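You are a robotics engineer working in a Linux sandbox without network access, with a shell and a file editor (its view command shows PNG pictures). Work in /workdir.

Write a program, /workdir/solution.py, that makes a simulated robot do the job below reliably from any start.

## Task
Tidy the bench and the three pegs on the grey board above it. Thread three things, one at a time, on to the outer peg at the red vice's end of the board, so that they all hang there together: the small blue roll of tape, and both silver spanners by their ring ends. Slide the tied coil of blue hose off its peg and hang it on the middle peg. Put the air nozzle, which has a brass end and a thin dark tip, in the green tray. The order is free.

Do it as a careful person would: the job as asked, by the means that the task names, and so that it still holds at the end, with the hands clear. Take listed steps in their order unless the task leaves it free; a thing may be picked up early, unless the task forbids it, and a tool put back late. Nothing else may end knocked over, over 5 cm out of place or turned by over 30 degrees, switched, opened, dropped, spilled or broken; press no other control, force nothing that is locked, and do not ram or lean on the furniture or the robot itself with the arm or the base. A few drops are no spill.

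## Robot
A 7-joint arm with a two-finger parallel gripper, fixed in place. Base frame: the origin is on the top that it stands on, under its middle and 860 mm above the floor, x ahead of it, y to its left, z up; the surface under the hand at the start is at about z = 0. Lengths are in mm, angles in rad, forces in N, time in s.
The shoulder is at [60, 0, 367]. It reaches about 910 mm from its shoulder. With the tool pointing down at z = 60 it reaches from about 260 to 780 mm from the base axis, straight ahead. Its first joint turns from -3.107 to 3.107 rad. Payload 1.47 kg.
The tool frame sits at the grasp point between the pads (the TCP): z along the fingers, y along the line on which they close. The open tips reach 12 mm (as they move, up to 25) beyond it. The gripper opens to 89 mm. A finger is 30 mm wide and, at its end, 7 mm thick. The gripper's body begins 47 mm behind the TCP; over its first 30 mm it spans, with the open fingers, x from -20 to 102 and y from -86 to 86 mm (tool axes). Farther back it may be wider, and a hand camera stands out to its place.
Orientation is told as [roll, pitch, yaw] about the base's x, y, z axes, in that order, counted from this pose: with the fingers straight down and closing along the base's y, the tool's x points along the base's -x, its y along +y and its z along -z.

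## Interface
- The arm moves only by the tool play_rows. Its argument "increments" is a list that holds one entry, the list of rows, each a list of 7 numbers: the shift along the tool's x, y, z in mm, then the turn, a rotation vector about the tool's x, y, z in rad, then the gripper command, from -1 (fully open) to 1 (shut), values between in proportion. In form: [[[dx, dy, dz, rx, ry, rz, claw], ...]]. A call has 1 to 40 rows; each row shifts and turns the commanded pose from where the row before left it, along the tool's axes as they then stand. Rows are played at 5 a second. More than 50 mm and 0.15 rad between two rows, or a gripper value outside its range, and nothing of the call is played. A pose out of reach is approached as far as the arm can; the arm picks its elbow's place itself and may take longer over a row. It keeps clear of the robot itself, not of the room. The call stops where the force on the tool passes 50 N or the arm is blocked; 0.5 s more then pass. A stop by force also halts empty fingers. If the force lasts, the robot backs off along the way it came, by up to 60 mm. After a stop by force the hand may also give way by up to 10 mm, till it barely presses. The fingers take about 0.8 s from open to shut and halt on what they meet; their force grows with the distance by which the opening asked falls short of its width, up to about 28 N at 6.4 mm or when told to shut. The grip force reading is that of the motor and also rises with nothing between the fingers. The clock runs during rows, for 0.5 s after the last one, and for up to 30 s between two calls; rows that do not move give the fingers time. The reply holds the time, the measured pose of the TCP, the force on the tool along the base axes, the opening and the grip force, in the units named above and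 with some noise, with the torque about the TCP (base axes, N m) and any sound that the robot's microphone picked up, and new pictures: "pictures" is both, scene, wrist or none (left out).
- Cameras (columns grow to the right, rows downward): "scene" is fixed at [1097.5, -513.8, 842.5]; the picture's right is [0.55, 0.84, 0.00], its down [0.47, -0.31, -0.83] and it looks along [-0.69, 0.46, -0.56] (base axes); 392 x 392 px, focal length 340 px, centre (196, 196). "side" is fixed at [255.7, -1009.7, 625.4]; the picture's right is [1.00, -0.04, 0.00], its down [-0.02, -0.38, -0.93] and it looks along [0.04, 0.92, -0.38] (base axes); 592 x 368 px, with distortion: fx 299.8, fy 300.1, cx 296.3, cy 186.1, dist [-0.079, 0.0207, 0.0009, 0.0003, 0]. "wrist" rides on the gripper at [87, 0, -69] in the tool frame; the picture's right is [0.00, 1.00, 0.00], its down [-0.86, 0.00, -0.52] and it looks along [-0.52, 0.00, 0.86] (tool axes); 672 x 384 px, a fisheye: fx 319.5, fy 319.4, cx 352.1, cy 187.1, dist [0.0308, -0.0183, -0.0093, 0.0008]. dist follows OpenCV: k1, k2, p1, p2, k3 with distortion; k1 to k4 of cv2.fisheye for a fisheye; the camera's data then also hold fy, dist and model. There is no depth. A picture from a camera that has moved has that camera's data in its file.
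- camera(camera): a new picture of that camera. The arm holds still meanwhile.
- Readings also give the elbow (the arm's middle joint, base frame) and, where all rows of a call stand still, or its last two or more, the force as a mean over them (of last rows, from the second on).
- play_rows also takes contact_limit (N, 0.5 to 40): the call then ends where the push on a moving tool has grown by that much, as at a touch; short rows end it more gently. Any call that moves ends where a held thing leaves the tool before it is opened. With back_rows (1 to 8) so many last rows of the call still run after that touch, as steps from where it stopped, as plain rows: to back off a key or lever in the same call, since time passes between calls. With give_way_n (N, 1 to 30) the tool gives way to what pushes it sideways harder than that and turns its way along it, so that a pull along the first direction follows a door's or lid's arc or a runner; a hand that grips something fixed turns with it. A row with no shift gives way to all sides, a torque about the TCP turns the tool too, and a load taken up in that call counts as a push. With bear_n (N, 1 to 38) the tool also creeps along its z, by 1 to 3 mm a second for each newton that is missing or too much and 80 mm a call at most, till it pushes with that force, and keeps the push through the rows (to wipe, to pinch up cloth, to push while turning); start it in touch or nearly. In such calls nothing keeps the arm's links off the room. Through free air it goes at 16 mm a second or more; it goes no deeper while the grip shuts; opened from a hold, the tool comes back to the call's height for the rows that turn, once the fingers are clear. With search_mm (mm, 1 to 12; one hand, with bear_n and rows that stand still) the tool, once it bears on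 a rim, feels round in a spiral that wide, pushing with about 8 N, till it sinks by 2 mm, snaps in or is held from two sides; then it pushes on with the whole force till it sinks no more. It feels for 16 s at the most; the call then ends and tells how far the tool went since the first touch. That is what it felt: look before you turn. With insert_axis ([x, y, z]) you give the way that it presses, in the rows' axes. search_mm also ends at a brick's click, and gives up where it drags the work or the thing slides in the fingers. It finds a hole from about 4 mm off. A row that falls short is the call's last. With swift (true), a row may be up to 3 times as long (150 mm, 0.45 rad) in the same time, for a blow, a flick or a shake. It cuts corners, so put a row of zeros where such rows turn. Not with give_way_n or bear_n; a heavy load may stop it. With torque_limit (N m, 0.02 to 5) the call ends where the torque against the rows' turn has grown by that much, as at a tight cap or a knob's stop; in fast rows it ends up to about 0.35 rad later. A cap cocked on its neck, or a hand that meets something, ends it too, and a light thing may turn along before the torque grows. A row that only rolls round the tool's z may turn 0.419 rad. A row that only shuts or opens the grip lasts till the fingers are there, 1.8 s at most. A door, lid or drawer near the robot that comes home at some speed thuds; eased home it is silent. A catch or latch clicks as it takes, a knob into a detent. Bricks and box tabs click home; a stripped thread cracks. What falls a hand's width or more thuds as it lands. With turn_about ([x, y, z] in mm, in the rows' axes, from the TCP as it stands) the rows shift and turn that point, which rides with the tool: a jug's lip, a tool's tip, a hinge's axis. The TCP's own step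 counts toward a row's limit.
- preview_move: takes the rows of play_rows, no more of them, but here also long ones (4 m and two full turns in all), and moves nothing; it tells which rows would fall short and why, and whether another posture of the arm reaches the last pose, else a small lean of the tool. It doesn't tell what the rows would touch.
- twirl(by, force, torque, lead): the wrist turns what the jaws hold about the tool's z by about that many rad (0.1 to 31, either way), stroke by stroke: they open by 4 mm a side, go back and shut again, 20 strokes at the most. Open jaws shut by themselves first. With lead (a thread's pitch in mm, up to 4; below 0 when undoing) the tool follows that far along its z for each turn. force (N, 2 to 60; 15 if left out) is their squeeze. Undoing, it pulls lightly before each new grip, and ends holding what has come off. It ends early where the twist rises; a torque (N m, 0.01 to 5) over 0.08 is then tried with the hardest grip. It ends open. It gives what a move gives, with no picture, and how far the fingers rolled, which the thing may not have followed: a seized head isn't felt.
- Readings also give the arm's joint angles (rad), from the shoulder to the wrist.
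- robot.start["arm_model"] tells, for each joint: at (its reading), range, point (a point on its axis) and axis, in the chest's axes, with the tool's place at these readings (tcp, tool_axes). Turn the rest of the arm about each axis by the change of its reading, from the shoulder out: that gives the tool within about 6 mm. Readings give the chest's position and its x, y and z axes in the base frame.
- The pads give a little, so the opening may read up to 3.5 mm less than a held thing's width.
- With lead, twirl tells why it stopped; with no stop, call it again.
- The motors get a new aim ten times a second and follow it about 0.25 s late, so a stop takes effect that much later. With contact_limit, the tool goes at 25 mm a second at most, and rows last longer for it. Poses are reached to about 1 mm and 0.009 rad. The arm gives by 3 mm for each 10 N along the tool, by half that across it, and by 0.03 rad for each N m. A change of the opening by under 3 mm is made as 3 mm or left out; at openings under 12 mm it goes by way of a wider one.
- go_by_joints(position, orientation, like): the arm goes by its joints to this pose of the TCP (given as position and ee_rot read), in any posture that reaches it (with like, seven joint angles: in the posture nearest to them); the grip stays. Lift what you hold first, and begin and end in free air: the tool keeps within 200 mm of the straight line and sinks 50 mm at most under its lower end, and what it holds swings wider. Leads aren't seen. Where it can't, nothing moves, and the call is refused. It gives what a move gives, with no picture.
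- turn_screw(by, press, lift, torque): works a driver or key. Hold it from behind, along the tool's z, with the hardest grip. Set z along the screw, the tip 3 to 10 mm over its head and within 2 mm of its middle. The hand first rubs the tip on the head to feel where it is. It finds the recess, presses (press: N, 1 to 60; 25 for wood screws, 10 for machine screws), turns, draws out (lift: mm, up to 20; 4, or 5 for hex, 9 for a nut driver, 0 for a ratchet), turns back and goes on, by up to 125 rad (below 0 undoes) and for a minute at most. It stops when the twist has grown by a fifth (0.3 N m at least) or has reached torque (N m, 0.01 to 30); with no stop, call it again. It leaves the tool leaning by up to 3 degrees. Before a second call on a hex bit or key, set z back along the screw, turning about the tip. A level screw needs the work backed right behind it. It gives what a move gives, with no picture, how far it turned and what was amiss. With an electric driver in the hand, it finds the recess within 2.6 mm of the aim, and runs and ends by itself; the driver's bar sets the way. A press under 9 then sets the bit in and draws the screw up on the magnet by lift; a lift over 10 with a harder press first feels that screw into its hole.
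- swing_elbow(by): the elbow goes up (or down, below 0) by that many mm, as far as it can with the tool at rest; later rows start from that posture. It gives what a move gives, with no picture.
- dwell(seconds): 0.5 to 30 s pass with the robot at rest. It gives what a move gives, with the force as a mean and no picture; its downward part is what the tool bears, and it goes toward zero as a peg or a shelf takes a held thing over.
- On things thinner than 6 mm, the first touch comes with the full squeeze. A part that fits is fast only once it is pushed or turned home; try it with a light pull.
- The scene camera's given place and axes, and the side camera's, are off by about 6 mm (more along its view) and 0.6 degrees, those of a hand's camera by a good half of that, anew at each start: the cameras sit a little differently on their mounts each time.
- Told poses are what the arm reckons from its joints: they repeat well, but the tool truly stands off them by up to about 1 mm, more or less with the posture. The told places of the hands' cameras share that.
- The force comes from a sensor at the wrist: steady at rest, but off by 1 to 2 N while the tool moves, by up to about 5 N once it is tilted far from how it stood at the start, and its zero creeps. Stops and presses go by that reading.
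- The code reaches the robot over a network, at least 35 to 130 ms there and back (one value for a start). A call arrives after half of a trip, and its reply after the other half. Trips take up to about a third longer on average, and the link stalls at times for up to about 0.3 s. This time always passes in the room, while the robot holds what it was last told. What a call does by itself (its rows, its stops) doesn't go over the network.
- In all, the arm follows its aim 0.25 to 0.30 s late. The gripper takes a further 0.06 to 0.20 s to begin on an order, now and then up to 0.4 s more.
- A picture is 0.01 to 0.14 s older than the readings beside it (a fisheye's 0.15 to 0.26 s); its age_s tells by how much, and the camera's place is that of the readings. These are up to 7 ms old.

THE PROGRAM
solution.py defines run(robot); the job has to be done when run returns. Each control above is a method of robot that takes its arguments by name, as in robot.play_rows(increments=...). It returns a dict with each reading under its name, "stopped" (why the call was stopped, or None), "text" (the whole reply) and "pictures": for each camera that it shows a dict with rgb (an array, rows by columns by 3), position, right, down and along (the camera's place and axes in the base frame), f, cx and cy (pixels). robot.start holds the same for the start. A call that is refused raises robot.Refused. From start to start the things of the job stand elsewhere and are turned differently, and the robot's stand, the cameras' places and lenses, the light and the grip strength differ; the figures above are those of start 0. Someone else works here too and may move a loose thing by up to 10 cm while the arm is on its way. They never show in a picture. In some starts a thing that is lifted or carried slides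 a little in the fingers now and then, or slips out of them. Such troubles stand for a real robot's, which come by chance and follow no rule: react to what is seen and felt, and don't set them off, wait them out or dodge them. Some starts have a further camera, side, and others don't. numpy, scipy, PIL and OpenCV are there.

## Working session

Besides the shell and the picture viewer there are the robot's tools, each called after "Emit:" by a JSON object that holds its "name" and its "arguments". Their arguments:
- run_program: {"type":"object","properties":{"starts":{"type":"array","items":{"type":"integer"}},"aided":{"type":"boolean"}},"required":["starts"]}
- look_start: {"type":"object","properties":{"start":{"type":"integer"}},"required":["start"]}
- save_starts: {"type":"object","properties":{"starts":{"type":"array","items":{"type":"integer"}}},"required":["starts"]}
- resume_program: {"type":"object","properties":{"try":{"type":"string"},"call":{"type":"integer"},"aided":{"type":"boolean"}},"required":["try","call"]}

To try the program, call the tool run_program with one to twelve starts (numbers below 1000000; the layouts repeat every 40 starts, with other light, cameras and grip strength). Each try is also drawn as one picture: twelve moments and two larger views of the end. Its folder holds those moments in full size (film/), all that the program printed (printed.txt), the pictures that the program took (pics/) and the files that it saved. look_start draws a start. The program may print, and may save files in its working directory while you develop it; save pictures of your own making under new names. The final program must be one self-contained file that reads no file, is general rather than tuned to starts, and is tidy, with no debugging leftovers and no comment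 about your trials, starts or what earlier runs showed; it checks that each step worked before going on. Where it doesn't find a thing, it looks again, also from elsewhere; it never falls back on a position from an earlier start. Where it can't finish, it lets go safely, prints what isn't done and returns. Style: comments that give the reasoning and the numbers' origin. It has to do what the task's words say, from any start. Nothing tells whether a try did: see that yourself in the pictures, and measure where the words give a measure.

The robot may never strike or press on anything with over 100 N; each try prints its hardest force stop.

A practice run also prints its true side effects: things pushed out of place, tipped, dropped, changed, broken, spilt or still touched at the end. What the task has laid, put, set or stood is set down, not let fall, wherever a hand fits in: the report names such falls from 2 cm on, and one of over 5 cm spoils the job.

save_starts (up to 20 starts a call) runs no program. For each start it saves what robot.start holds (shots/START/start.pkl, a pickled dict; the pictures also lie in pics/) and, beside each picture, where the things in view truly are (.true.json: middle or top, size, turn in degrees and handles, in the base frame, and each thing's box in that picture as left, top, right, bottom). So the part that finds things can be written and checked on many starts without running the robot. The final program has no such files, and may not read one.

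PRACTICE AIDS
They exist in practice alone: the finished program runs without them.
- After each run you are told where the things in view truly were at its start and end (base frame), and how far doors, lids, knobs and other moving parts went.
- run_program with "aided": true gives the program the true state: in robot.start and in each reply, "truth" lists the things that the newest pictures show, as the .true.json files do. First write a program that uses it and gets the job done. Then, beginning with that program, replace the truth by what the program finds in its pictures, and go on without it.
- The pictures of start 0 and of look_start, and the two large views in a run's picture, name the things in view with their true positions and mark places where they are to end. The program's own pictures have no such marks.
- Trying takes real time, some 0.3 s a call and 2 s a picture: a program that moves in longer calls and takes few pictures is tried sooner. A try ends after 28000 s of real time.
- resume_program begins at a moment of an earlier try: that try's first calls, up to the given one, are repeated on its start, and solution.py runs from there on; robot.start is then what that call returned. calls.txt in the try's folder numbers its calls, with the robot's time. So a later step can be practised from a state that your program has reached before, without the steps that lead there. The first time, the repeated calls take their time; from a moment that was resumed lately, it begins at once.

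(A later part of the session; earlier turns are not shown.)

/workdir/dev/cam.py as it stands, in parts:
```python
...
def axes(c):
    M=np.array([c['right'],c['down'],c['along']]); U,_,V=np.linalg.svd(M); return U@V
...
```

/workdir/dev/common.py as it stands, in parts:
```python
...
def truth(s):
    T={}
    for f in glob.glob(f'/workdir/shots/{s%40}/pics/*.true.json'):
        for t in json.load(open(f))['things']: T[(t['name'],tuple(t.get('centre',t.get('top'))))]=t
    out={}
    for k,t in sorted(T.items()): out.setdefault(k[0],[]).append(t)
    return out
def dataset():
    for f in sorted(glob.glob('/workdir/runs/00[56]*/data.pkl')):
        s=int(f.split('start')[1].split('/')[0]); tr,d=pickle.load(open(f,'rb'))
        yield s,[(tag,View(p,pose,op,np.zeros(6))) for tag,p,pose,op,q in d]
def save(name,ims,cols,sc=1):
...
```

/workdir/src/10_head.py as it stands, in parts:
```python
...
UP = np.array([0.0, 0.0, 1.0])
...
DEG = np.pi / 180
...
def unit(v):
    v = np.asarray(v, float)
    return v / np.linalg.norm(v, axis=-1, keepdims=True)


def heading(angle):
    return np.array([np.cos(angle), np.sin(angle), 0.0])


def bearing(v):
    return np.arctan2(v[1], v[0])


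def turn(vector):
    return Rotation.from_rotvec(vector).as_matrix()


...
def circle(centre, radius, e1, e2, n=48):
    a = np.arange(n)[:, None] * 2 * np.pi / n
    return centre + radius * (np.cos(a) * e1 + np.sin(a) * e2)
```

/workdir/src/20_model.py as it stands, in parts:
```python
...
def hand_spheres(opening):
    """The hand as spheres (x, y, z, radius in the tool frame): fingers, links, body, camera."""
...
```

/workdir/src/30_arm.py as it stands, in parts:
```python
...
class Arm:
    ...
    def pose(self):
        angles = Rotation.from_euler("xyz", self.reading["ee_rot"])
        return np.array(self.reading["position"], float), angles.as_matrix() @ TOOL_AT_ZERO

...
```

View /workdir/dev/a.png

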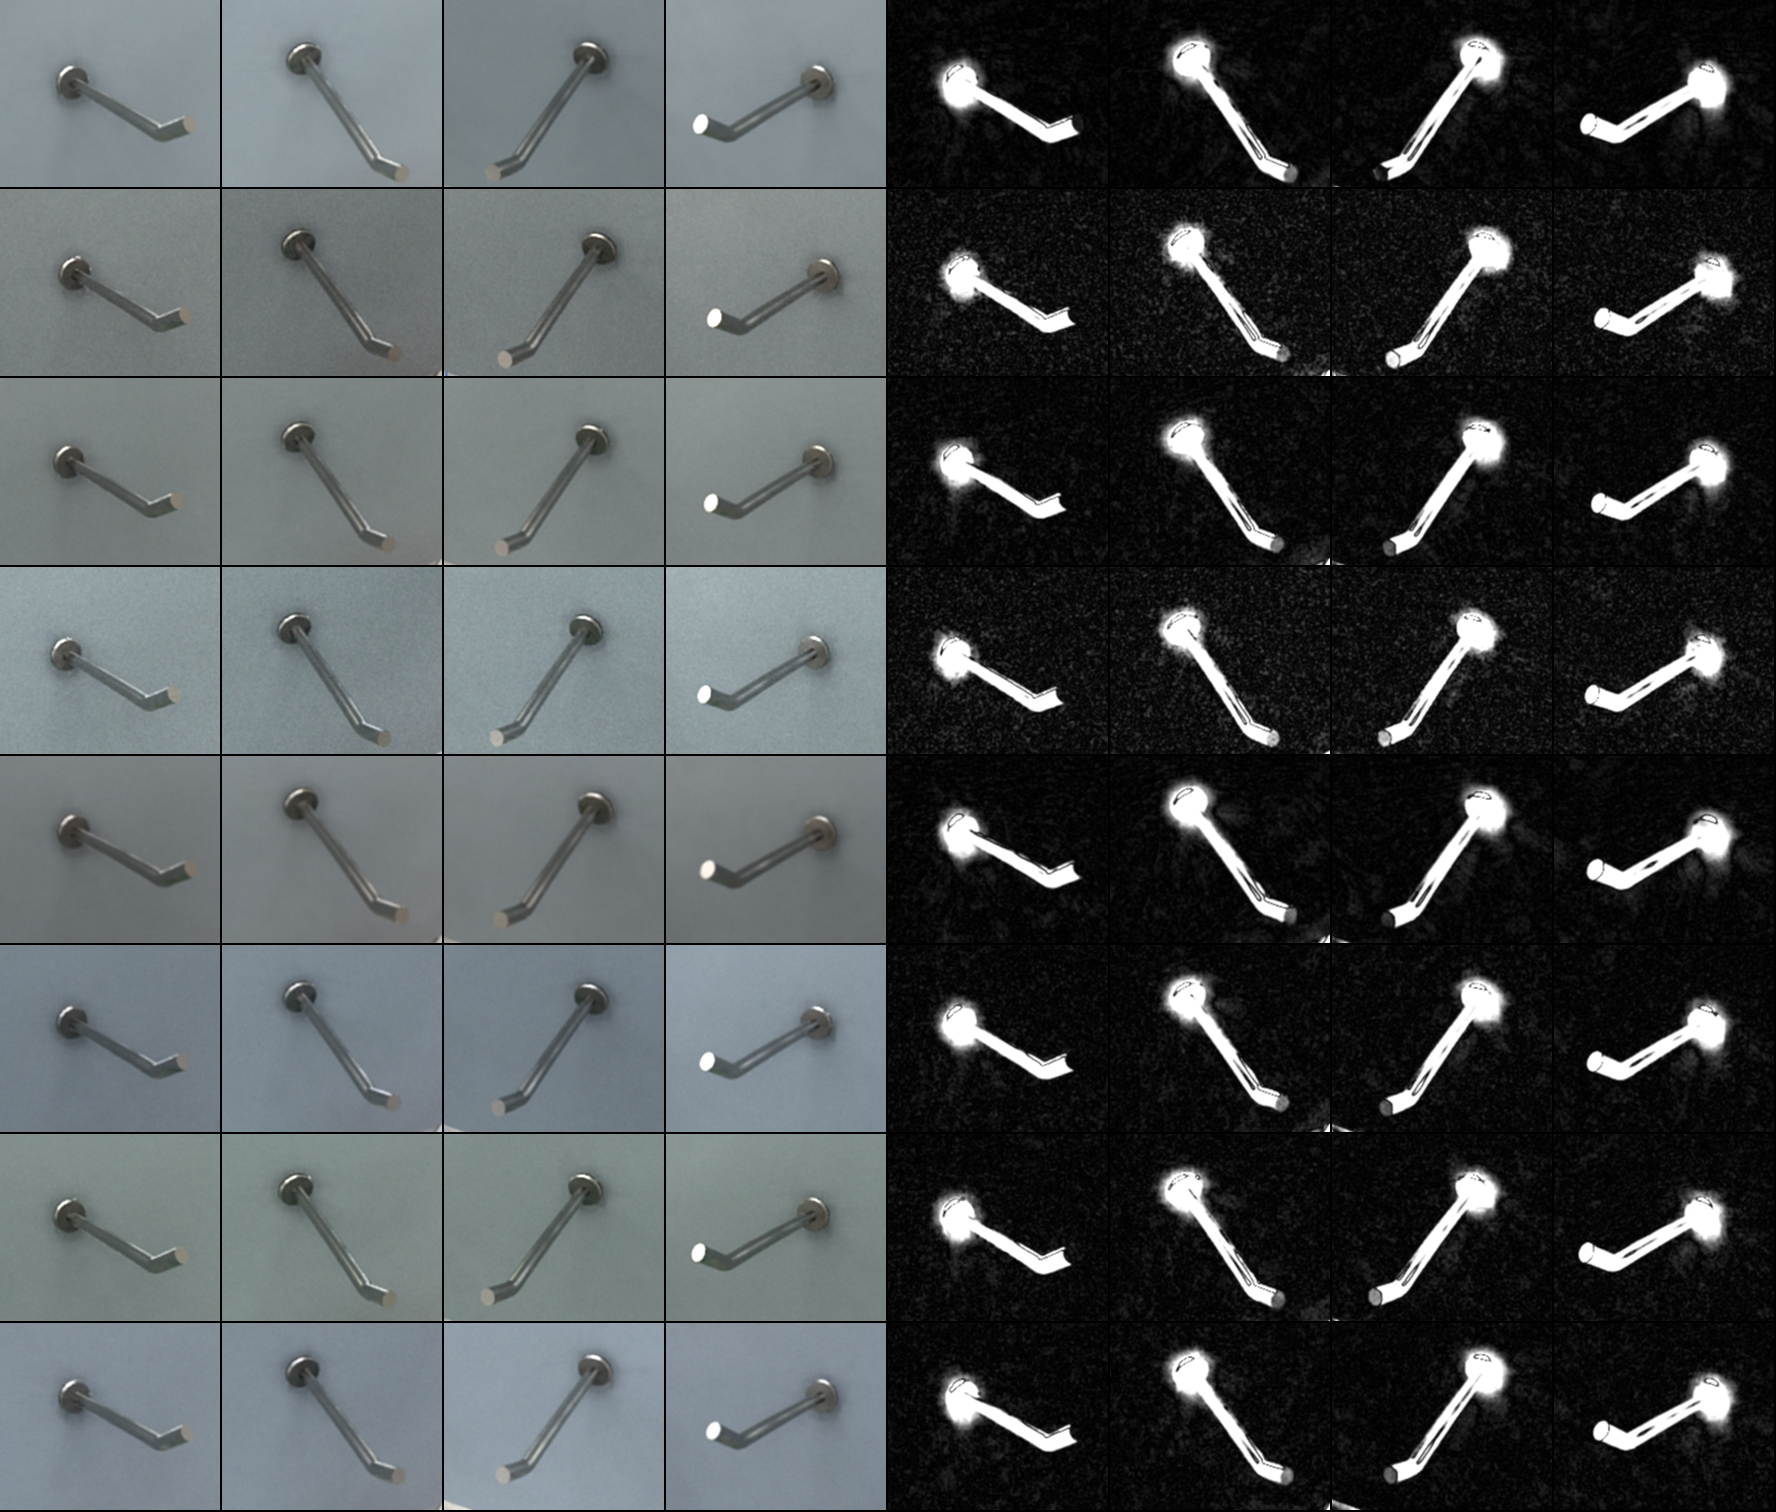

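```bash
cd /workdir/src; cat > 40_view.py <<'E'

# ---------------------------------------------------------------------------------- pictures

CAMERA = np.array([87.0, 0.0, -69.0])  # the hand camera's place in the tool frame


def chroma(rgb):
    """Brightness, greenness and blueness as logarithms: shade shifts only the first, a cast all alike."""
    r, g, b = np.moveaxis(np.log(rgb + 6.0), -1, 0)  # the 6 keeps the grain of dark parts small
    return g, g - (r + b) / 2, b - r


class View:
    """A picture of the hand's fisheye camera, with the tool's pose and opening at that time."""

    def __init__(self, picture, pose, opening, mount, cast):
        self.picture, self.pose, self.opening = picture, pose, opening
        self.rgb = picture["rgb"].astype(np.float32)
        self.focal = np.array([picture["f"], picture["fy"]])
        self.centre = np.array([picture["cx"], picture["cy"]])
        self.light, green, blue = chroma(cv2.GaussianBlur(self.rgb, (0, 0), 0.7))
        self.green, self.blue = green - np.float32(cast[0]), blue - np.float32(cast[1])
        self.remount(mount)

    def remount(self, mount):
        """Corrects the told place of the camera by a shift and a turn in the tool's axes."""
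        u, _, v = np.linalg.svd(np.array([self.picture[k] for k in ("right", "down", "along")]))
        self.position = self.picture["position"] + self.pose[1] @ mount[:3]
        self.axes = u @ v @ turn(self.pose[1] @ mount[3:]).T

    def stretch(self, angle):
        k, a = self.picture["dist"], angle * angle
        return 1 + a * (k[0] + a * (k[1] + a * (k[2] + a * k[3])))

    def project(self, points):
        q = (points - self.position) @ self.axes.T
        radius = np.hypot(q[..., 0], q[..., 1]) + 1e-9
        angle = np.minimum(np.arctan2(radius, q[..., 2]), 1.35)  # beyond the lens's circle anyway
        return self.centre + self.focal * q[..., :2] * (angle * self.stretch(angle) / radius)[..., None]

    def rays(self, pixels):
        xy = (np.asarray(pixels, float) - self.centre) / self.focal
        angle = radius = np.linalg.norm(xy, axis=-1, keepdims=True) + 1e-9
        for _ in range(6):
            angle = radius / self.stretch(np.minimum(angle, 1.35))
        return np.concatenate([np.sin(angle) * xy / radius, np.cos(angle)], -1) @ self.axes

    def on_plane(self, pixels, point, normal):
        rays = self.rays(pixels)
        return self.position + rays * (np.dot(point - self.position, normal) / (rays @ normal))[..., None]

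    def sample(self, image, points):
        """The values of an image of this view's size where the points show; zero outside it."""
        pixels = self.project(points).astype(np.float32)
        values = cv2.remap(image, pixels.reshape(-1, *pixels.shape[-2:]), None, cv2.INTER_LINEAR)
        return values.reshape(pixels.shape[:-1] + image.shape[2:])

    def of_tool(self, points):
        return self.pose[0] + points @ self.pose[1].T

    def scale(self, point):
        """Pixels to a mm at that point."""
        return self.focal[0] / np.linalg.norm(point - self.position)

    def shows(self):
        """1 where the picture shows the room, 0 on the hand and outside the lens's circle."""
        mask = np.zeros(self.light.shape, np.uint8)
        cv2.circle(mask, tuple(int(c) for c in self.centre), int(1.06 * self.focal[0]), 1, -1)
        for *centre, radius in hand_spheres(self.opening):
            if centre[0] < 30:  # the camera does not see itself; 4 mm are added for its unknown mount
                point = self.of_tool(np.array(centre))
                cv2.circle(mask, tuple(int(c) for c in self.project(point)), int((radius + 4) * self.scale(point)), 0, -1)
        return mask.astype(np.float32)


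def colour_cast(picture, pose, opening):
    """The greenness and blueness of the fingers' pads, which are a neutral grey."""
    view = View(picture, pose, opening, np.zeros(6), (0, 0))
    pads = view.of_tool(np.array([[x, side * opening / 2, z] for x in range(-9, 10, 2)
                                  for side in (-1, 1) for z in range(-24, 5, 2)]))
    return np.median(view.sample(view.green, pads)), np.median(view.sample(view.blue, pads))


def ramp(values, zero, one):
    return np.clip((values - zero) / (one - zero), 0, 1).astype(np.float32)


def peak(scores):
    """The highest score and its place (column, row), refined by a parabola in each direction."""
    row, column = np.unravel_index(np.argmax(scores), scores.shape)
    place = []
    for line, i in ((scores[row], column), (scores[:, column], row)):
        a, b, c = line[i - 1:i + 2] if 0 < i < len(line) - 1 else (0, 1, 0)
        place.append(i + 0.5 * (a - c) / min(a - 2 * b + c, -1e-9))
    return float(scores[row, column]), np.array(place)

E
cat > 50_board.py <<'E'

# ----------------------------------------------------------------- finding the coil and pegs

COIL_RADIUS = 61.0        # to the middle of its bundle of turns
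ROD_RADIUS = 3.0          # a peg is a round rod,
ROD_LENGTH = 70.0         # level for this long from the board to its bend,
TIP_LENGTH = 15.0         # with a tip
TIP_SLOPE = 37 * DEG      # that is turned up


def hose_pixels(view):
    """The hose is the bluest thing about: 0.95 to 1.4, against 0.15 for the board."""
    return (view.blue > 0.6) & (view.shows() > 0)


def miss_circle(view, rays, centre, normal, radius):
    """By how far each ray passes the circle, and at which of its 120 points."""
    across = unit(np.cross(normal, UP))
    points = circle(centre, radius, across, np.cross(normal, across), 120) - view.position
    squared = (points ** 2).sum(1) - (rays @ points.T) ** 2
    return np.sqrt(np.maximum(squared.min(1), 1e-6)), squared.argmin(1)


def fit_coil(sightings, centre, yaw):
    """Fits an upright ring to rays of hose; gives its centre, its normal's bearing and how much of it shows."""
    def misses(x):
        return [miss_circle(view, rays, x[:3], heading(x[3]), COIL_RADIUS) for view, rays in sightings]

    fit = optimize.least_squares(lambda x: np.concatenate([m for m, _ in misses(x)]), [*centre, yaw],
                                 loss="cauchy", f_scale=8.0, x_scale=[1, 1, 1, 0.02], diff_step=1e-4, max_nfev=40)
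    miss, where = (np.concatenate(part) for part in zip(*misses(fit.x)))
    shown = len(set(where[miss < 8] // 4)) / 30
    return fit.x[:3], fit.x[3], shown * np.mean(miss < 8)


def hose_rays(view, mask):
    pixels = np.argwhere(mask)[:, ::-1]
    return view.rays(pixels[::max(1, len(pixels) // 400)])


def find_coil(view):
    """The coil's centre and the level direction into the board behind it, or None."""
    hose = hose_pixels(view)
    closed = cv2.dilate(hose.astype(np.uint8), np.ones((13, 13), np.uint8))  # bridges the ties
    contours, tree = cv2.findContours(closed, cv2.RETR_CCOMP, cv2.CHAIN_APPROX_NONE)
    best = (0.8, None)
    for contour, (_, _, _, parent) in zip(contours, tree[0] if contours else []):
        if parent < 0 or cv2.contourArea(contour) < 500:
            continue
        rim = cv2.drawContours(np.zeros_like(closed), [contour], 0, 1, 44)
        rays = hose_rays(view, hose & (rim > 0))
        middle = unit(view.rays(contour[:, 0]).mean(0))
        centre = view.position + middle * COIL_RADIUS / np.percentile(np.linalg.norm(rays - middle, axis=1), 90)
        for guess in (-0.7, 0.0, 0.7):
            at, yaw, quality = fit_coil([(view, rays)], centre, bearing(middle) + guess)
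            into = heading(yaw) * np.sign(heading(yaw) @ middle)
            # Through the coil shows the bluish grey board, and it hangs well above the bench.
            behind = view.sample(view.blue, circle(at, 30, np.cross(into, UP), UP))
            if quality > best[0] and at[2] > 200 and abs(np.median(behind) - 0.13) < 0.15:
                best = (quality, (at, into))
    return best[1]


def refit_coil(views, centre, into, within=16):
    """The coil again, from the hose that shows near where it is thought to be."""
    sightings = []
    for view in views:
        rays = hose_rays(view, hose_pixels(view))
        rays = rays[miss_circle(view, rays, centre, into, COIL_RADIUS)[0] < within] if len(rays) else rays
        if len(rays) > 40:
            sightings.append((view, rays))
    if not sightings:
        return centre, into, 0.0
    centre, yaw, quality = fit_coil(sightings, centre, bearing(into))
    return centre, heading(yaw), quality


def off_the_board(view):
    """0 on the plain board, 1 on what differs from it in brightness or, like bare steel, in hue."""
    light, _, blue = chroma(cv2.medianBlur(view.picture["rgb"], 61).astype(np.float32))
    warmer = cv2.GaussianBlur(blue - chroma(view.rgb)[2], (0, 0), 1.2)
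    return np.maximum(ramp(np.abs(view.light - light), 0.04, 0.24), ramp(warmer, 0.04, 0.13))


def tip_direction(into):
    return -into * np.cos(TIP_SLOPE) + UP * np.sin(TIP_SLOPE)


def match_peg(view, odd, bend, into, within, rod=30.0):
    """Where the bend of a peg shows, by the outline of its tip and that much rod; and a score of up to 1."""
    across = np.cross(into, UP)
    at = view.project(bend)
    half = int(1.3 * (rod + 8) * view.scale(bend)) + 6

    def outline(radius, longer):
        image = np.zeros((8 * half + 4, 8 * half + 4), np.uint8)  # drawn four times as fine
        for axis, length in ((into, rod), (tip_direction(into), TIP_LENGTH + longer)):
            rims = [circle(end, radius, across, np.cross(axis, across), 20) for end in (bend, bend + axis * length)]
            corners = (view.project(np.vstack(rims)) - at + half + 0.5) * 4 - 0.5
            cv2.fillConvexPoly(image, cv2.convexHull(np.round(corners * 16).astype(np.int32)), 255, shift=4)
        return cv2.resize(image, None, fx=0.25, fy=0.25, interpolation=cv2.INTER_AREA).astype(np.float32)

    inside = outline(ROD_RADIUS, 0)
    beside = outline(2 * ROD_RADIUS, ROD_RADIUS) - inside
    reach = int(within * view.scale(bend)) + 2
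    if not (0 <= at[0] < odd.shape[1] and 0 <= at[1] < odd.shape[0]):
        return 0.0, at
    window = cv2.getRectSubPix(odd, (2 * (half + reach) + 1,) * 2, tuple(map(float, at)))
    score, place = peak(cv2.matchTemplate(window, inside / inside.sum() - beside / beside.sum(), cv2.TM_CCORR))
    return score, at + place - reach


def pegs_beside(views, coil, into):
    """Rough bends of the free pegs on either side of the coil, nearest first.

    The rods are level, so in a level plane at their height they show as bars at the same place
    from every viewpoint.
    """
    across = np.cross(into, UP)
    steps, depths, heights = np.arange(-440.0, 441, 2), np.arange(-80.0, 111, 2), np.arange(40.0, 71, 2)
    grid = coil + heights[:, None, None, None] * UP + depths[:, None, None] * into + steps[:, None] * across
    seen = np.minimum.reduce([view.sample(off_the_board(view) * view.shows(), grid) for view in views])
    bars = ndimage.uniform_filter(seen, (1, 31, 3))
    bars -= np.maximum(np.roll(bars, 7, 2), np.roll(bars, -7, 2))
    bars[:, :, np.abs(steps) < COIL_RADIUS + 25] = 0
    along = bars.max((0, 1))
    found = []
    for k in np.flatnonzero((along > 0.45) & (along == ndimage.maximum_filter1d(along, 41))):
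        i, j = np.unravel_index(np.argmax(bars[:, :, k]), bars.shape[:2])
        found.append(grid[i, j, k] - into * 28)  # the bar's middle is this far from the bend
    return sorted(found, key=lambda bend: np.linalg.norm(bend - coil))


def fit_pegs(views, bends, into, free_mount):
    """Fits the pegs' bends, and with them the camera's mount, to the views.

    Gives the bends, the mount and, for each peg, its misses in mm in the views that showed it.
    """
    odd = [off_the_board(view) for view in views]
    bends, mount = np.array(bends), np.zeros(6)
    # The mount is said to be off by some 3.5 mm and 0.35 degrees.
    spread = np.repeat([3.5, 0.35 * DEG], 3) * (1 if free_mount else 1e-3)
    for within, rod in ((16, 55.0), (5, 30.0), (3, 30.0)):
        sightings = []
        for (view, image), k in itertools.product(zip(views, odd), range(len(bends))):
            view.remount(mount)
            score, pixel = match_peg(view, image, bends[k], into, within, rod)
            if score > 0.45:
                sightings.append((view, k, pixel))

        def misses(x):
            for view in views:
                view.remount(x[:6] * spread)
            at = x[6:].reshape(-1, 3)
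            return np.array([(view.project(at[k]) - pixel) / view.scale(at[k]) for view, k, pixel in sightings])

        def cost(x):  # a sighting is good to 0.4 mm; the last part only holds a peg that nothing showed
            return np.concatenate([misses(x).ravel() / 0.4, x[:6], (x[6:] - bends.ravel()) / 50])

        x = optimize.least_squares(cost, np.concatenate([mount / spread, bends.ravel()]), loss="soft_l1", f_scale=2).x
        off = [np.linalg.norm(miss) for miss in misses(x)]
        bends, mount = x[6:].reshape(-1, 3), x[:6] * spread
        into = unit(np.cross(UP, bends[-1] - bends[0]))  * np.sign(np.cross(UP, bends[-1] - bends[0]) @ into)
    return bends, into, mount, [[o for o, s in zip(off, sightings) if s[1] == k] for k in range(len(bends))]

E
cd ..; python3 - <<'E'
s=open('dev/common.py').read()
s=s.replace("        yield s,[(tag,View(p,pose,op,np.zeros(6))) for tag,p,pose,op,q in d]","        cast=colour_cast(*d[0][1:4])\n        yield s,[(tag,View(p,pose,op,np.zeros(6),cast)) for tag,p,pose,op,q in d]")
open('dev/common.py','w').write(s)
E
cat > dev/t.py <<'E'
exec(open('dev/common.py').read())
for s,V in dataset():
    T=truth(s); top=np.array(T['right peg'][0]['top']); yaw=T['right peg'][0]['yaw']*DEG; u=heading(yaw); n=np.cross(UP,u); F=np.array([u,n,UP])
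    co=np.array(T['tied hose coil'][0]['centre']); t0=time.time(); o=[]
    for tag,v in V:
        if tag in('start','search','board'):
            r=find_coil(v); o.append('-' if r is None else '%s %.0f'%(np.round(F@(r[0]-co)),np.degrees(np.arcsin(r[1]@u))))
    print(s,'coil',' | '.join(o),'%.1fs'%(time.time()-t0))
    B=[v for t,v in V if t=='board']; c,into=find_coil(B[0]); c,into,q=refit_coil(B,c,into,25); t0=time.time()
    pg=pegs_beside(B,c,into); print('   refit',F@(c-co),'%.1f'%np.degrees(np.arcsin(into@u)),'%.2f'%q,'pegs',[np.round(F@(p-top)) for p in pg],'%.1fs'%(time.time()-t0))
    P=[v for t,v in V if t in('peg','board','pre')]; t0=time.time()
    b,into,m,off=fit_pegs(B,pg[:2],into,False); b,into,m,off=fit_pegs(P,b,into,True)
    print('   fit',F@(b[0]-top),F@(b[1]-top),'%.2f'%np.degrees(np.arcsin(into@u)),'mount',m[:3],m[3:]/DEG,np.round(off[0],1),np.round(off[1],1),'%.1fs'%(time.time()-t0))
E
python3 dev/t.py
```

```text
34 coil [ 3. -6. 10.] 1 | [ -2. -11.   6.] 0 | - | - | [ -1. -11.   5.] -0 | [  4. -11.   6.] 1 0.3s
   refit [ 0.35 -8.44  3.94] -0.2 1.00 pegs [array([-160.,  -18.,   -0.]), array([  2., -17.,  -4.])] 0.2s
   fit [-161.01  -32.64   -1.24] [  0.08 -32.34  -1.67] -0.11 mount [ 0.83 -1.43  2.79] [-0.15 -0.14 -0.17] [0.4 0.1 1.  0.5 0.5 0.7] [0.4 0.3 0.6 0.6 1.  0.5 0.2] 0.4s
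11 coil [-1. -2.  8.] 1 | [ 1. -6.  4.] -0 | - | - | [ 3. -5.  3.] 0 | [ 7. -4.  2.] 1 0.3s
   refit [ 2.36 -0.88  0.03] -0.2 1.00 pegs [array([-156.,   -2.,   -4.]), array([  2., -14.,  -4.])] 0.1s
   fit [-158.49  -25.33   -1.5 ] [  1.63 -27.11  -1.45] 0.64 mount [ 3.51 -0.55  4.  ] [ 0.13 -0.04  0.03] [0.7 1.6 0.5 0.3 0.8 1.1] [0.3 1.9 1.9 0.7 1.5 0.4 0.7] 0.3s
26 coil [ 2. -6.  0.] 0 | [ 3. -6. -0.] 0 | [-3. -2.  3.] -1 | - | [-2. -1.  1.] 0 | [ 3. -2. -0.] 1 0.2s
   refit [-0.36  0.6  -1.11] -0.4 1.00 pegs [array([-160.,   -7.,   -5.]), array([ -2., -14.,  -3.])] 0.1s
   fit [-162.08  -29.42   -1.01] [ -1.44 -30.16  -1.39] 0.26 mount [ 4.5  -1.09 -2.98] [-0.02 -0.25  0.29] [0.3 0.2 0.5 0.5 0.4 1.2] [0.3 0.2 0.6 0.2 0.7 0.9 0.4] 0.3s
27 coil [ 5. -2.  5.] 1 | [  3. -10.   0.] 0 | - | - | [-4. -5. -0.] -1 | [ 1. -5. -0.] 1 0.2s
   refit [-3.95 -0.42 -3.87] -0.8 1.00 pegs [array([-163.,   -7.,   -8.]), array([  1., -21., -12.])] 0.1s
   fit [-162.41  -28.5    -4.35] [ -2.34 -29.58  -3.49] 0.38 mount [ 2.58 -1.46 -0.34] [-0.36  0.04 -0.37] [0.4 0.2 0.4 0.2 0.1 0.9] [0.6 0.2 0.4 0.4 0.7 0.9 0.7] 0.3s
28 coil - | [ 4. -1.  7.] 1 | - | [ 1. -1.  6.] -0 | [ 6. -1.  8.] 1 0.2s
   refit [1.76 3.56 3.6 ] -0.8 0.99 pegs [array([-158.,  -12.,   -0.]), array([  6., -20.,  -6.])] 0.1s
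   fit [-161.03  -29.36   -2.55] [ -1.01 -30.54  -2.34] 0.42 mount [-2.02 -4.12 -1.61] [-0.09 -0.03 -0.61] [0.2 0.2 0.2 0.4 0.4 0.4] [0.3 0.2 0.2 0.7 0.7 0.3 0.4] 0.3s
29 coil [ 0. -9.  5.] -0 | [-6. -4. -1.] -1 | - | [-8. -5. -2.] -1 | [-2. -4. -0.] 1 0.2s
   refit [-7.71  0.98 -4.9 ] -1.1 1.00 pegs [array([-167.,  -28.,   -9.]), array([ -5., -13.,  -9.])] 0.1s
   fit [-165.82  -31.38   -1.39] [ -4.02 -31.96  -2.9 ] 0.20 mount [ 5.32  1.28 -4.86] [-0.1   0.19  0.15] [1.1 0.2 1.3 1.1 0.3 1.1] [0.7 0.6 0.1 1.4 0.2 1.9 1.1] 0.4s
39 coil - | [-1. -8.  6.] -0 | - | - | [-0. -6.  7.] -1 | [ 5. -6.  6.] 0 0.2s
   refit [-0.05 -2.62  4.26] -0.1 1.00 pegs [array([-160.,  -10.,    0.]), array([ -0., -20.,   0.])] 0.1s
   fit [-160.94  -28.28   -0.77] [  0.15 -29.26  -0.82] 0.35 mount [-1.51 -3.48  3.32] [-0.54  0.11  0.09] [0.4 0.2 0.1 0.8 0.4 1. ] [0.7 0.3 1.  0.2 0.7 1.4 0.7] 0.4s
4 coil - | [-2. -2.  6.] -1 | - | - | [-1. -2.  5.] -1 | [ 3. -3.  4.] 0 0.1s
   refit [-0.05  0.27  2.89] -0.0 1.00 pegs [array([-160.,   -5.,   -1.]), array([  0., -15.,  -3.])] 0.1s
   fit [-159.72  -29.92   -2.89] [  0.6  -30.97  -2.48] 0.38 mount [-0.22 -1.38 -0.95] [-0.49 -0.42 -0.03] [0.1 0.2 0.4 0.7 0.2 0.7] [0.5 0.2 0.4 0.1 0.8 0.9 0.4] 0.3s
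7 coil - | [-5. -9.  6.] 0 | - | [-3. -8.  5.] 1 | [ 3. -8.  7.] 1 0.1s
   refit [-2.55 -3.11  2.19] -0.6 0.99 pegs [array([-162.,  -17.,   -2.]), array([ -0., -15.,  -6.])] 0.1s
   fit [-160.93  -30.48   -3.14] [ -0.76 -31.28  -2.71] 0.29 mount [-1.24  0.59  1.94] [ 0.07 -0.04 -0.57] [0.1 0.  0.3 0.4 0.2 0.2] [0.2 0.2 0.1 0.2 0.6 0.5 0.1] 0.3s
8 coil - | [ 7. -6.  6.] 1 | - | [-1. -1.  8.] -0 | [ 6. -1.  6.] 1 0.1s
   refit [0.57 4.8  2.73] -0.3 1.00 pegs [array([-157.,   -2.,    1.]), array([  1., -15.,   1.])] 0.1s
   fit [-162.72  -28.6    -2.78] [ -2.48 -30.84  -2.45] 0.80 mount [-3.34 -5.65 -2.27] [-0.44  0.01  0.22] [0.1 0.4 0.3 0.6 0.  0.2] [0.5 0.5 0.1 0.2 0.2 0.3 0.2] 0.3s
9 coil - | - | [-0.  5. -2.] -0 | - | [-2.  4. -3.] -1 | [ 5.  4. -1.] 1 0.1s
   refit [-0.56  8.4  -4.7 ] -0.3 0.99 pegs [array([-161.,   -1.,   -9.]), array([  2.,  -4., -11.])] 0.1s
   fit [-162.76  -30.37   -2.42] [ -2.   -30.78  -2.44] 0.15 mount [ 5.61 -4.02 -9.99] [-0.3  -0.3  -0.25] [0.4 0.4 0.3 0.4 0.2 1.3] [0.7 0.8 0.1 0.4 1.  1.8 1.3] 0.3s
```

```bash
cd /workdir; ls; ls src dev runs; wc -l src/*.py dev/*.py; cat src/10_head.py src/20_model.py
```

```text
dev
pics
runs
shots
solution.py
src
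start0
dev:
a.png
base0.py
cam.py
collect.py
common.py
kin.py
kin2.py
m2.py
m_scene_0.png
m_scene_1.png
m_scene_2.png
m_scene_3.png
m_side_0.png
m_side_1.png
m_side_2.png
m_side_3.png
m_side_4.png
m_wrist_0.png
m_wrist_1.png
m_wrist_2.png
m_wrist_3.png
m_wrist_4.png
mont.py
summ.py
t.py
tile.py

runs:
003_start33
004_start23
005_start34
006_start11
006_start17
006_start20
006_start26
006_start27
006_start28
006_start29
006_start39
006_start4
006_start7
006_start8
006_start9

src:
10_head.py
20_model.py
30_arm.py
40_view.py
50_board.py
   75 src/10_head.py
  121 src/20_model.py
  155 src/30_arm.py
   96 src/40_view.py
  165 src/50_board.py
   39 dev/base0.py
   42 dev/cam.py
   39 dev/collect.py
   24 dev/common.py
   14 dev/kin.py
   31 dev/kin2.py
    7 dev/m2.py
   13 dev/mont.py
    9 dev/summ.py
   13 dev/t.py
   11 dev/tile.py
  854 total
"""Tidies the bench: moves the hose coil, hangs the spanners and the tape, puts the nozzle in the tray.

Everything is found with the hand's camera. Lengths are in mm, angles in rad unless a name or a
comment says degrees, forces in N. The sizes of things were measured in rectified pictures.
"""
import itertools

import cv2
import numpy as np
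from scipy import ndimage, optimize
from scipy.spatial.transform import Rotation

UP = np.array([0.0, 0.0, 1.0])
TOOL_AT_ZERO = np.diag([-1.0, 1.0, -1.0])  # the tool's axes where roll, pitch and yaw read zero
DEG = np.pi / 180


class Failed(Exception):
    """A step did not work; its text says what was seen or felt."""


# ---------------------------------------------------------------------------------- geometry

def unit(v):
    v = np.asarray(v, float)
    return v / np.linalg.norm(v, axis=-1, keepdims=True)


def heading(angle):
    return np.array([np.cos(angle), np.sin(angle), 0.0])


def bearing(v):
    return np.arctan2(v[1], v[0])


def turn(vector):
    return Rotation.from_rotvec(vector).as_matrix()


def turn_between(a, b):
    """The rotation vector, in the axes a, that brings a to b."""
    return Rotation.from_matrix(a.T @ b).as_rotvec()


def tool_axes(z, x):
    """The tool's axes (as columns) with the fingers along z and the camera on the side of x."""
    z = unit(z)
    x = unit(x - z * np.dot(x, z))
    return np.column_stack([x, np.cross(z, x), z])


def roll_pitch_yaw(axes):
    """The tool's orientation as the robot takes it; the roll is what remains, so a level tool is no trouble."""
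    m = axes @ TOOL_AT_ZERO
    yaw, pitch = bearing(m[:, 0]), np.arctan2(-m[2, 0], np.hypot(m[0, 0], m[1, 0]))
    rest = turn([0, -pitch, 0]) @ turn([0, 0, -yaw]) @ m
    return [float(np.arctan2(rest[2, 1], rest[1, 1])), float(pitch), float(yaw)]


def between(a, b, step, angle):
    """Poses from a (left out) to b in a straight line, at most step and angle apart."""
    shift, spin = b[0] - a[0], turn_between(a[1], b[1])
    n = max(1, int(np.ceil(max(np.linalg.norm(shift) / step, np.linalg.norm(spin) / angle))))
    return [(a[0] + shift * k / n, a[1] @ turn(spin * k / n)) for k in range(1, n + 1)]


def through(poses, step, angle):
    return [pose for a, b in zip(poses, poses[1:]) for pose in between(a, b, step, angle)]


def circle(centre, radius, e1, e2, n=48):
    a = np.arange(n)[:, None] * 2 * np.pi / n
    return centre + radius * (np.cos(a) * e1 + np.sin(a) * e2)


# ------------------------------------------------------------------------- the robot's shape

OPEN = 88.8           # the widest opening, as it reads
TRANSIT_Z = 250.0     # the tallest thing on the bench, the gauge's column, ends about 25 mm lower
PLATE = np.array([[-140.0, -120.0, 62.0], [140.0, 220.0, 106.0]])  # the robot's own base plate
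MAST = np.array([-100.0, 180.0])                                   # and its own camera mast


def tip_reach(opening):
    """How far the fingertips stand beyond the TCP; felt on a flat top at these openings."""
    return float(np.interp(opening, [0, 13, 27, 45, 62, OPEN], [24.4, 25.3, 25.3, 23.6, 20.9, 12.3]))


def hand_spheres(opening):
    """The hand as spheres (x, y, z, radius in the tool frame): fingers, links, body, camera."""
    tip, half = tip_reach(opening), opening / 2
    knuckle_y = np.interp(opening, [0, 44, OPEN], [46, 60, 75])
    knuckle_z = np.interp(opening, [0, 44, OPEN], [-42, -52, -68])
    spheres = [(-42, 0, -92, 19), (-42, 0, -110, 19), (92, 0, -83, 20), (60, 0, -106, 12), (0, 0, -76, 27)]
    for s in (-1, 1):
        for x in (-11, 0, 11):
            spheres += [(x, s * (half + 3.5), tip - 4, 4), (x * 0.8, s * (half + 7), tip - 17, 7),
                        (x * 0.8, s * (half + 7), tip - 32, 7)]
        spheres += [(0, s * (half + 11), tip - 50, 14), (0, s * knuckle_y, knuckle_z, 12),
                    (0, s * (half + 11 + knuckle_y) / 2, (tip - 50 + knuckle_z) / 2, 12),
                    (0, s * 27, -76, 27), (0, s * 16, -118, 35), (15, s * 43, -58, 10), (-15, s * 43, -58, 10)]
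    return np.array(spheres, float)


def clear_of_stand(centres, radii):
    """How far spheres stay from the robot's plate, foot, column and mast."""
    x, y, z = np.moveaxis(centres, -1, 0)
    plate = np.linalg.norm(centres - np.clip(centres, PLATE[0], PLATE[1]), axis=-1)
    foot = np.hypot(np.maximum(np.hypot(x, y) - 100, 0), np.maximum(z - PLATE[0, 2], 0))
    column = np.hypot(np.hypot(x - 60, y), np.maximum(z - 367, 0)) - 48
    from_mast = np.hypot(x - MAST[0], y - MAST[1])
    mast = np.minimum(np.hypot(from_mast, np.maximum(z - 830, 0)) - 32, np.hypot(from_mast, z - 870) - 65)
    return np.minimum.reduce([plate, foot, column, mast]) - radii


class Kinematics:
    """The arm's model; every method takes many postures at once."""

    SHOULDER = slice(0, 4)    # spheres that turn on the column
    UPPER_ARM = slice(0, 10)
    FOREARM = slice(10, 15)
    WRIST = 15                # this sphere and all after it ride with the wrist or the hand
    HAND = 19

    def __init__(self, start):
        model = start["arm_model"]
        chest, origin = np.array(start["chest axes"]).T, np.array(start["chest position"])
        self.at = np.array(model["at"])
        self.axes = unit(np.array(model["axis"]) @ chest.T)
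        self.points = np.array(model["point"]) @ chest.T + origin
        self.tcp = chest @ model["tcp"] + origin
        self.tool = chest @ np.array(model["tool_axes"]).T
        self.shoulder = self.points[1]
        self.low, self.high = np.array(model["range"]).T + [[0.06], [-0.06]]
        self.low[3] = 0.56  # the elbow is straight at 0.40; nearer to that the arm follows rows badly
        self.cross = np.array([np.cross(np.eye(3), axis) for axis in self.axes])

    def forward(self, q):
        """The TCP, the tool's axes, and each joint's axis and a point on it."""
        q = np.atleast_2d(q)
        rotation, shift = np.tile(np.eye(3), (len(q), 1, 1)), np.zeros((len(q), 3))
        axes, points = [], []
        for j, k in enumerate(self.cross):
            axes.append(rotation @ self.axes[j])
            points.append(rotation @ self.points[j] + shift)
            a = (q[:, j] - self.at[j])[:, None, None]
            rotation = rotation @ (np.eye(3) + np.sin(a) * k + (1 - np.cos(a)) * (k @ k))
            shift = points[-1] - rotation @ self.points[j]
        return rotation @ self.tcp + shift, rotation @ self.tool, np.array(axes), np.array(points)

    def inverse(self, pose, q, rounds):
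        """Least-norm steps toward the pose, as the arm itself takes them; also tells which arrive."""
        for _ in range(rounds):
            tcp, tool, axes, points = self.forward(q)
            spin = Rotation.from_matrix(pose[1] @ tool.transpose(0, 2, 1)).as_rotvec()
            error = np.hstack([(pose[0] - tcp) / 300, spin])  # 300 mm weigh as much as 1 rad
            jacobian = np.concatenate([np.cross(axes, tcp - points) / 300, axes], 2).transpose(1, 0, 2)
            damped = jacobian.transpose(0, 2, 1) @ jacobian + 2e-4 * np.eye(6)
            step = (jacobian @ np.linalg.solve(damped, error[..., None]))[..., 0]
            step /= np.maximum(1, 2 * np.abs(step).max(1, keepdims=True))
            q = np.clip(q + step, self.low, self.high)
        return q, np.linalg.norm(error, axis=1) < 3e-3

    def spheres(self, q, hand):
        """Centres and radii of spheres that cover the moving links and the hand."""
        tcp, tool, a, p = self.forward(q)
        shoulder, elbow, wrist = p[1], p[3], p[4]
        knee = wrist - 280 * a[4]
        links = [(shoulder + along * a[2] + aside * a[1], r) for along, aside, r in
                 ((0, 80, 45), (60, 80, 45), (110, 55, 48), (150, 10, 46), (215, 0, 48))]
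        links += [(elbow, 48), (elbow - 80 * a[3], 46), ((elbow + knee) / 2 - 80 * a[3], 46),
                  (knee - 70 * a[3], 46), (knee, 46)]
        links += [(wrist - back * a[4] - aside * a[5], r) for back, aside, r in
                  ((220, 0, 43), (160, 0, 42), (100, 25, 40), (50, 50, 38), (0, 50, 40))]
        links += [(wrist, 42)] + [(tcp - back * tool[:, :, 2], 41) for back in (260, 210, 165)]
        centres = np.concatenate([np.stack([c for c, _ in links], 1),
                                  tcp[:, None] + hand[:, :3] @ tool.transpose(0, 2, 1)], 1)
        return centres, np.concatenate([[r for _, r in links], hand[:, 3]])

    def clearance(self, q, hand, room):
        """The least gap of each posture to the robot itself and to the room."""
        centres, radii = self.spheres(q, hand)

        def gap(a, b):
            apart = np.linalg.norm(centres[:, a, None] - centres[:, None, b], axis=-1)
            return (apart - radii[a, None] - radii[b]).min((1, 2))

        moving = slice(self.SHOULDER.stop, None)
        return np.minimum.reduce([
            clear_of_stand(centres[:, moving], radii[moving]).min(1),
            room(centres[:, moving], radii[moving]).min(1),
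            gap(slice(self.FOREARM.start + 1, None), self.SHOULDER),
            gap(slice(self.WRIST, None), self.UPPER_ARM),
            gap(slice(self.HAND, None), self.FOREARM) + 10])  # these two are built to pass closely
```

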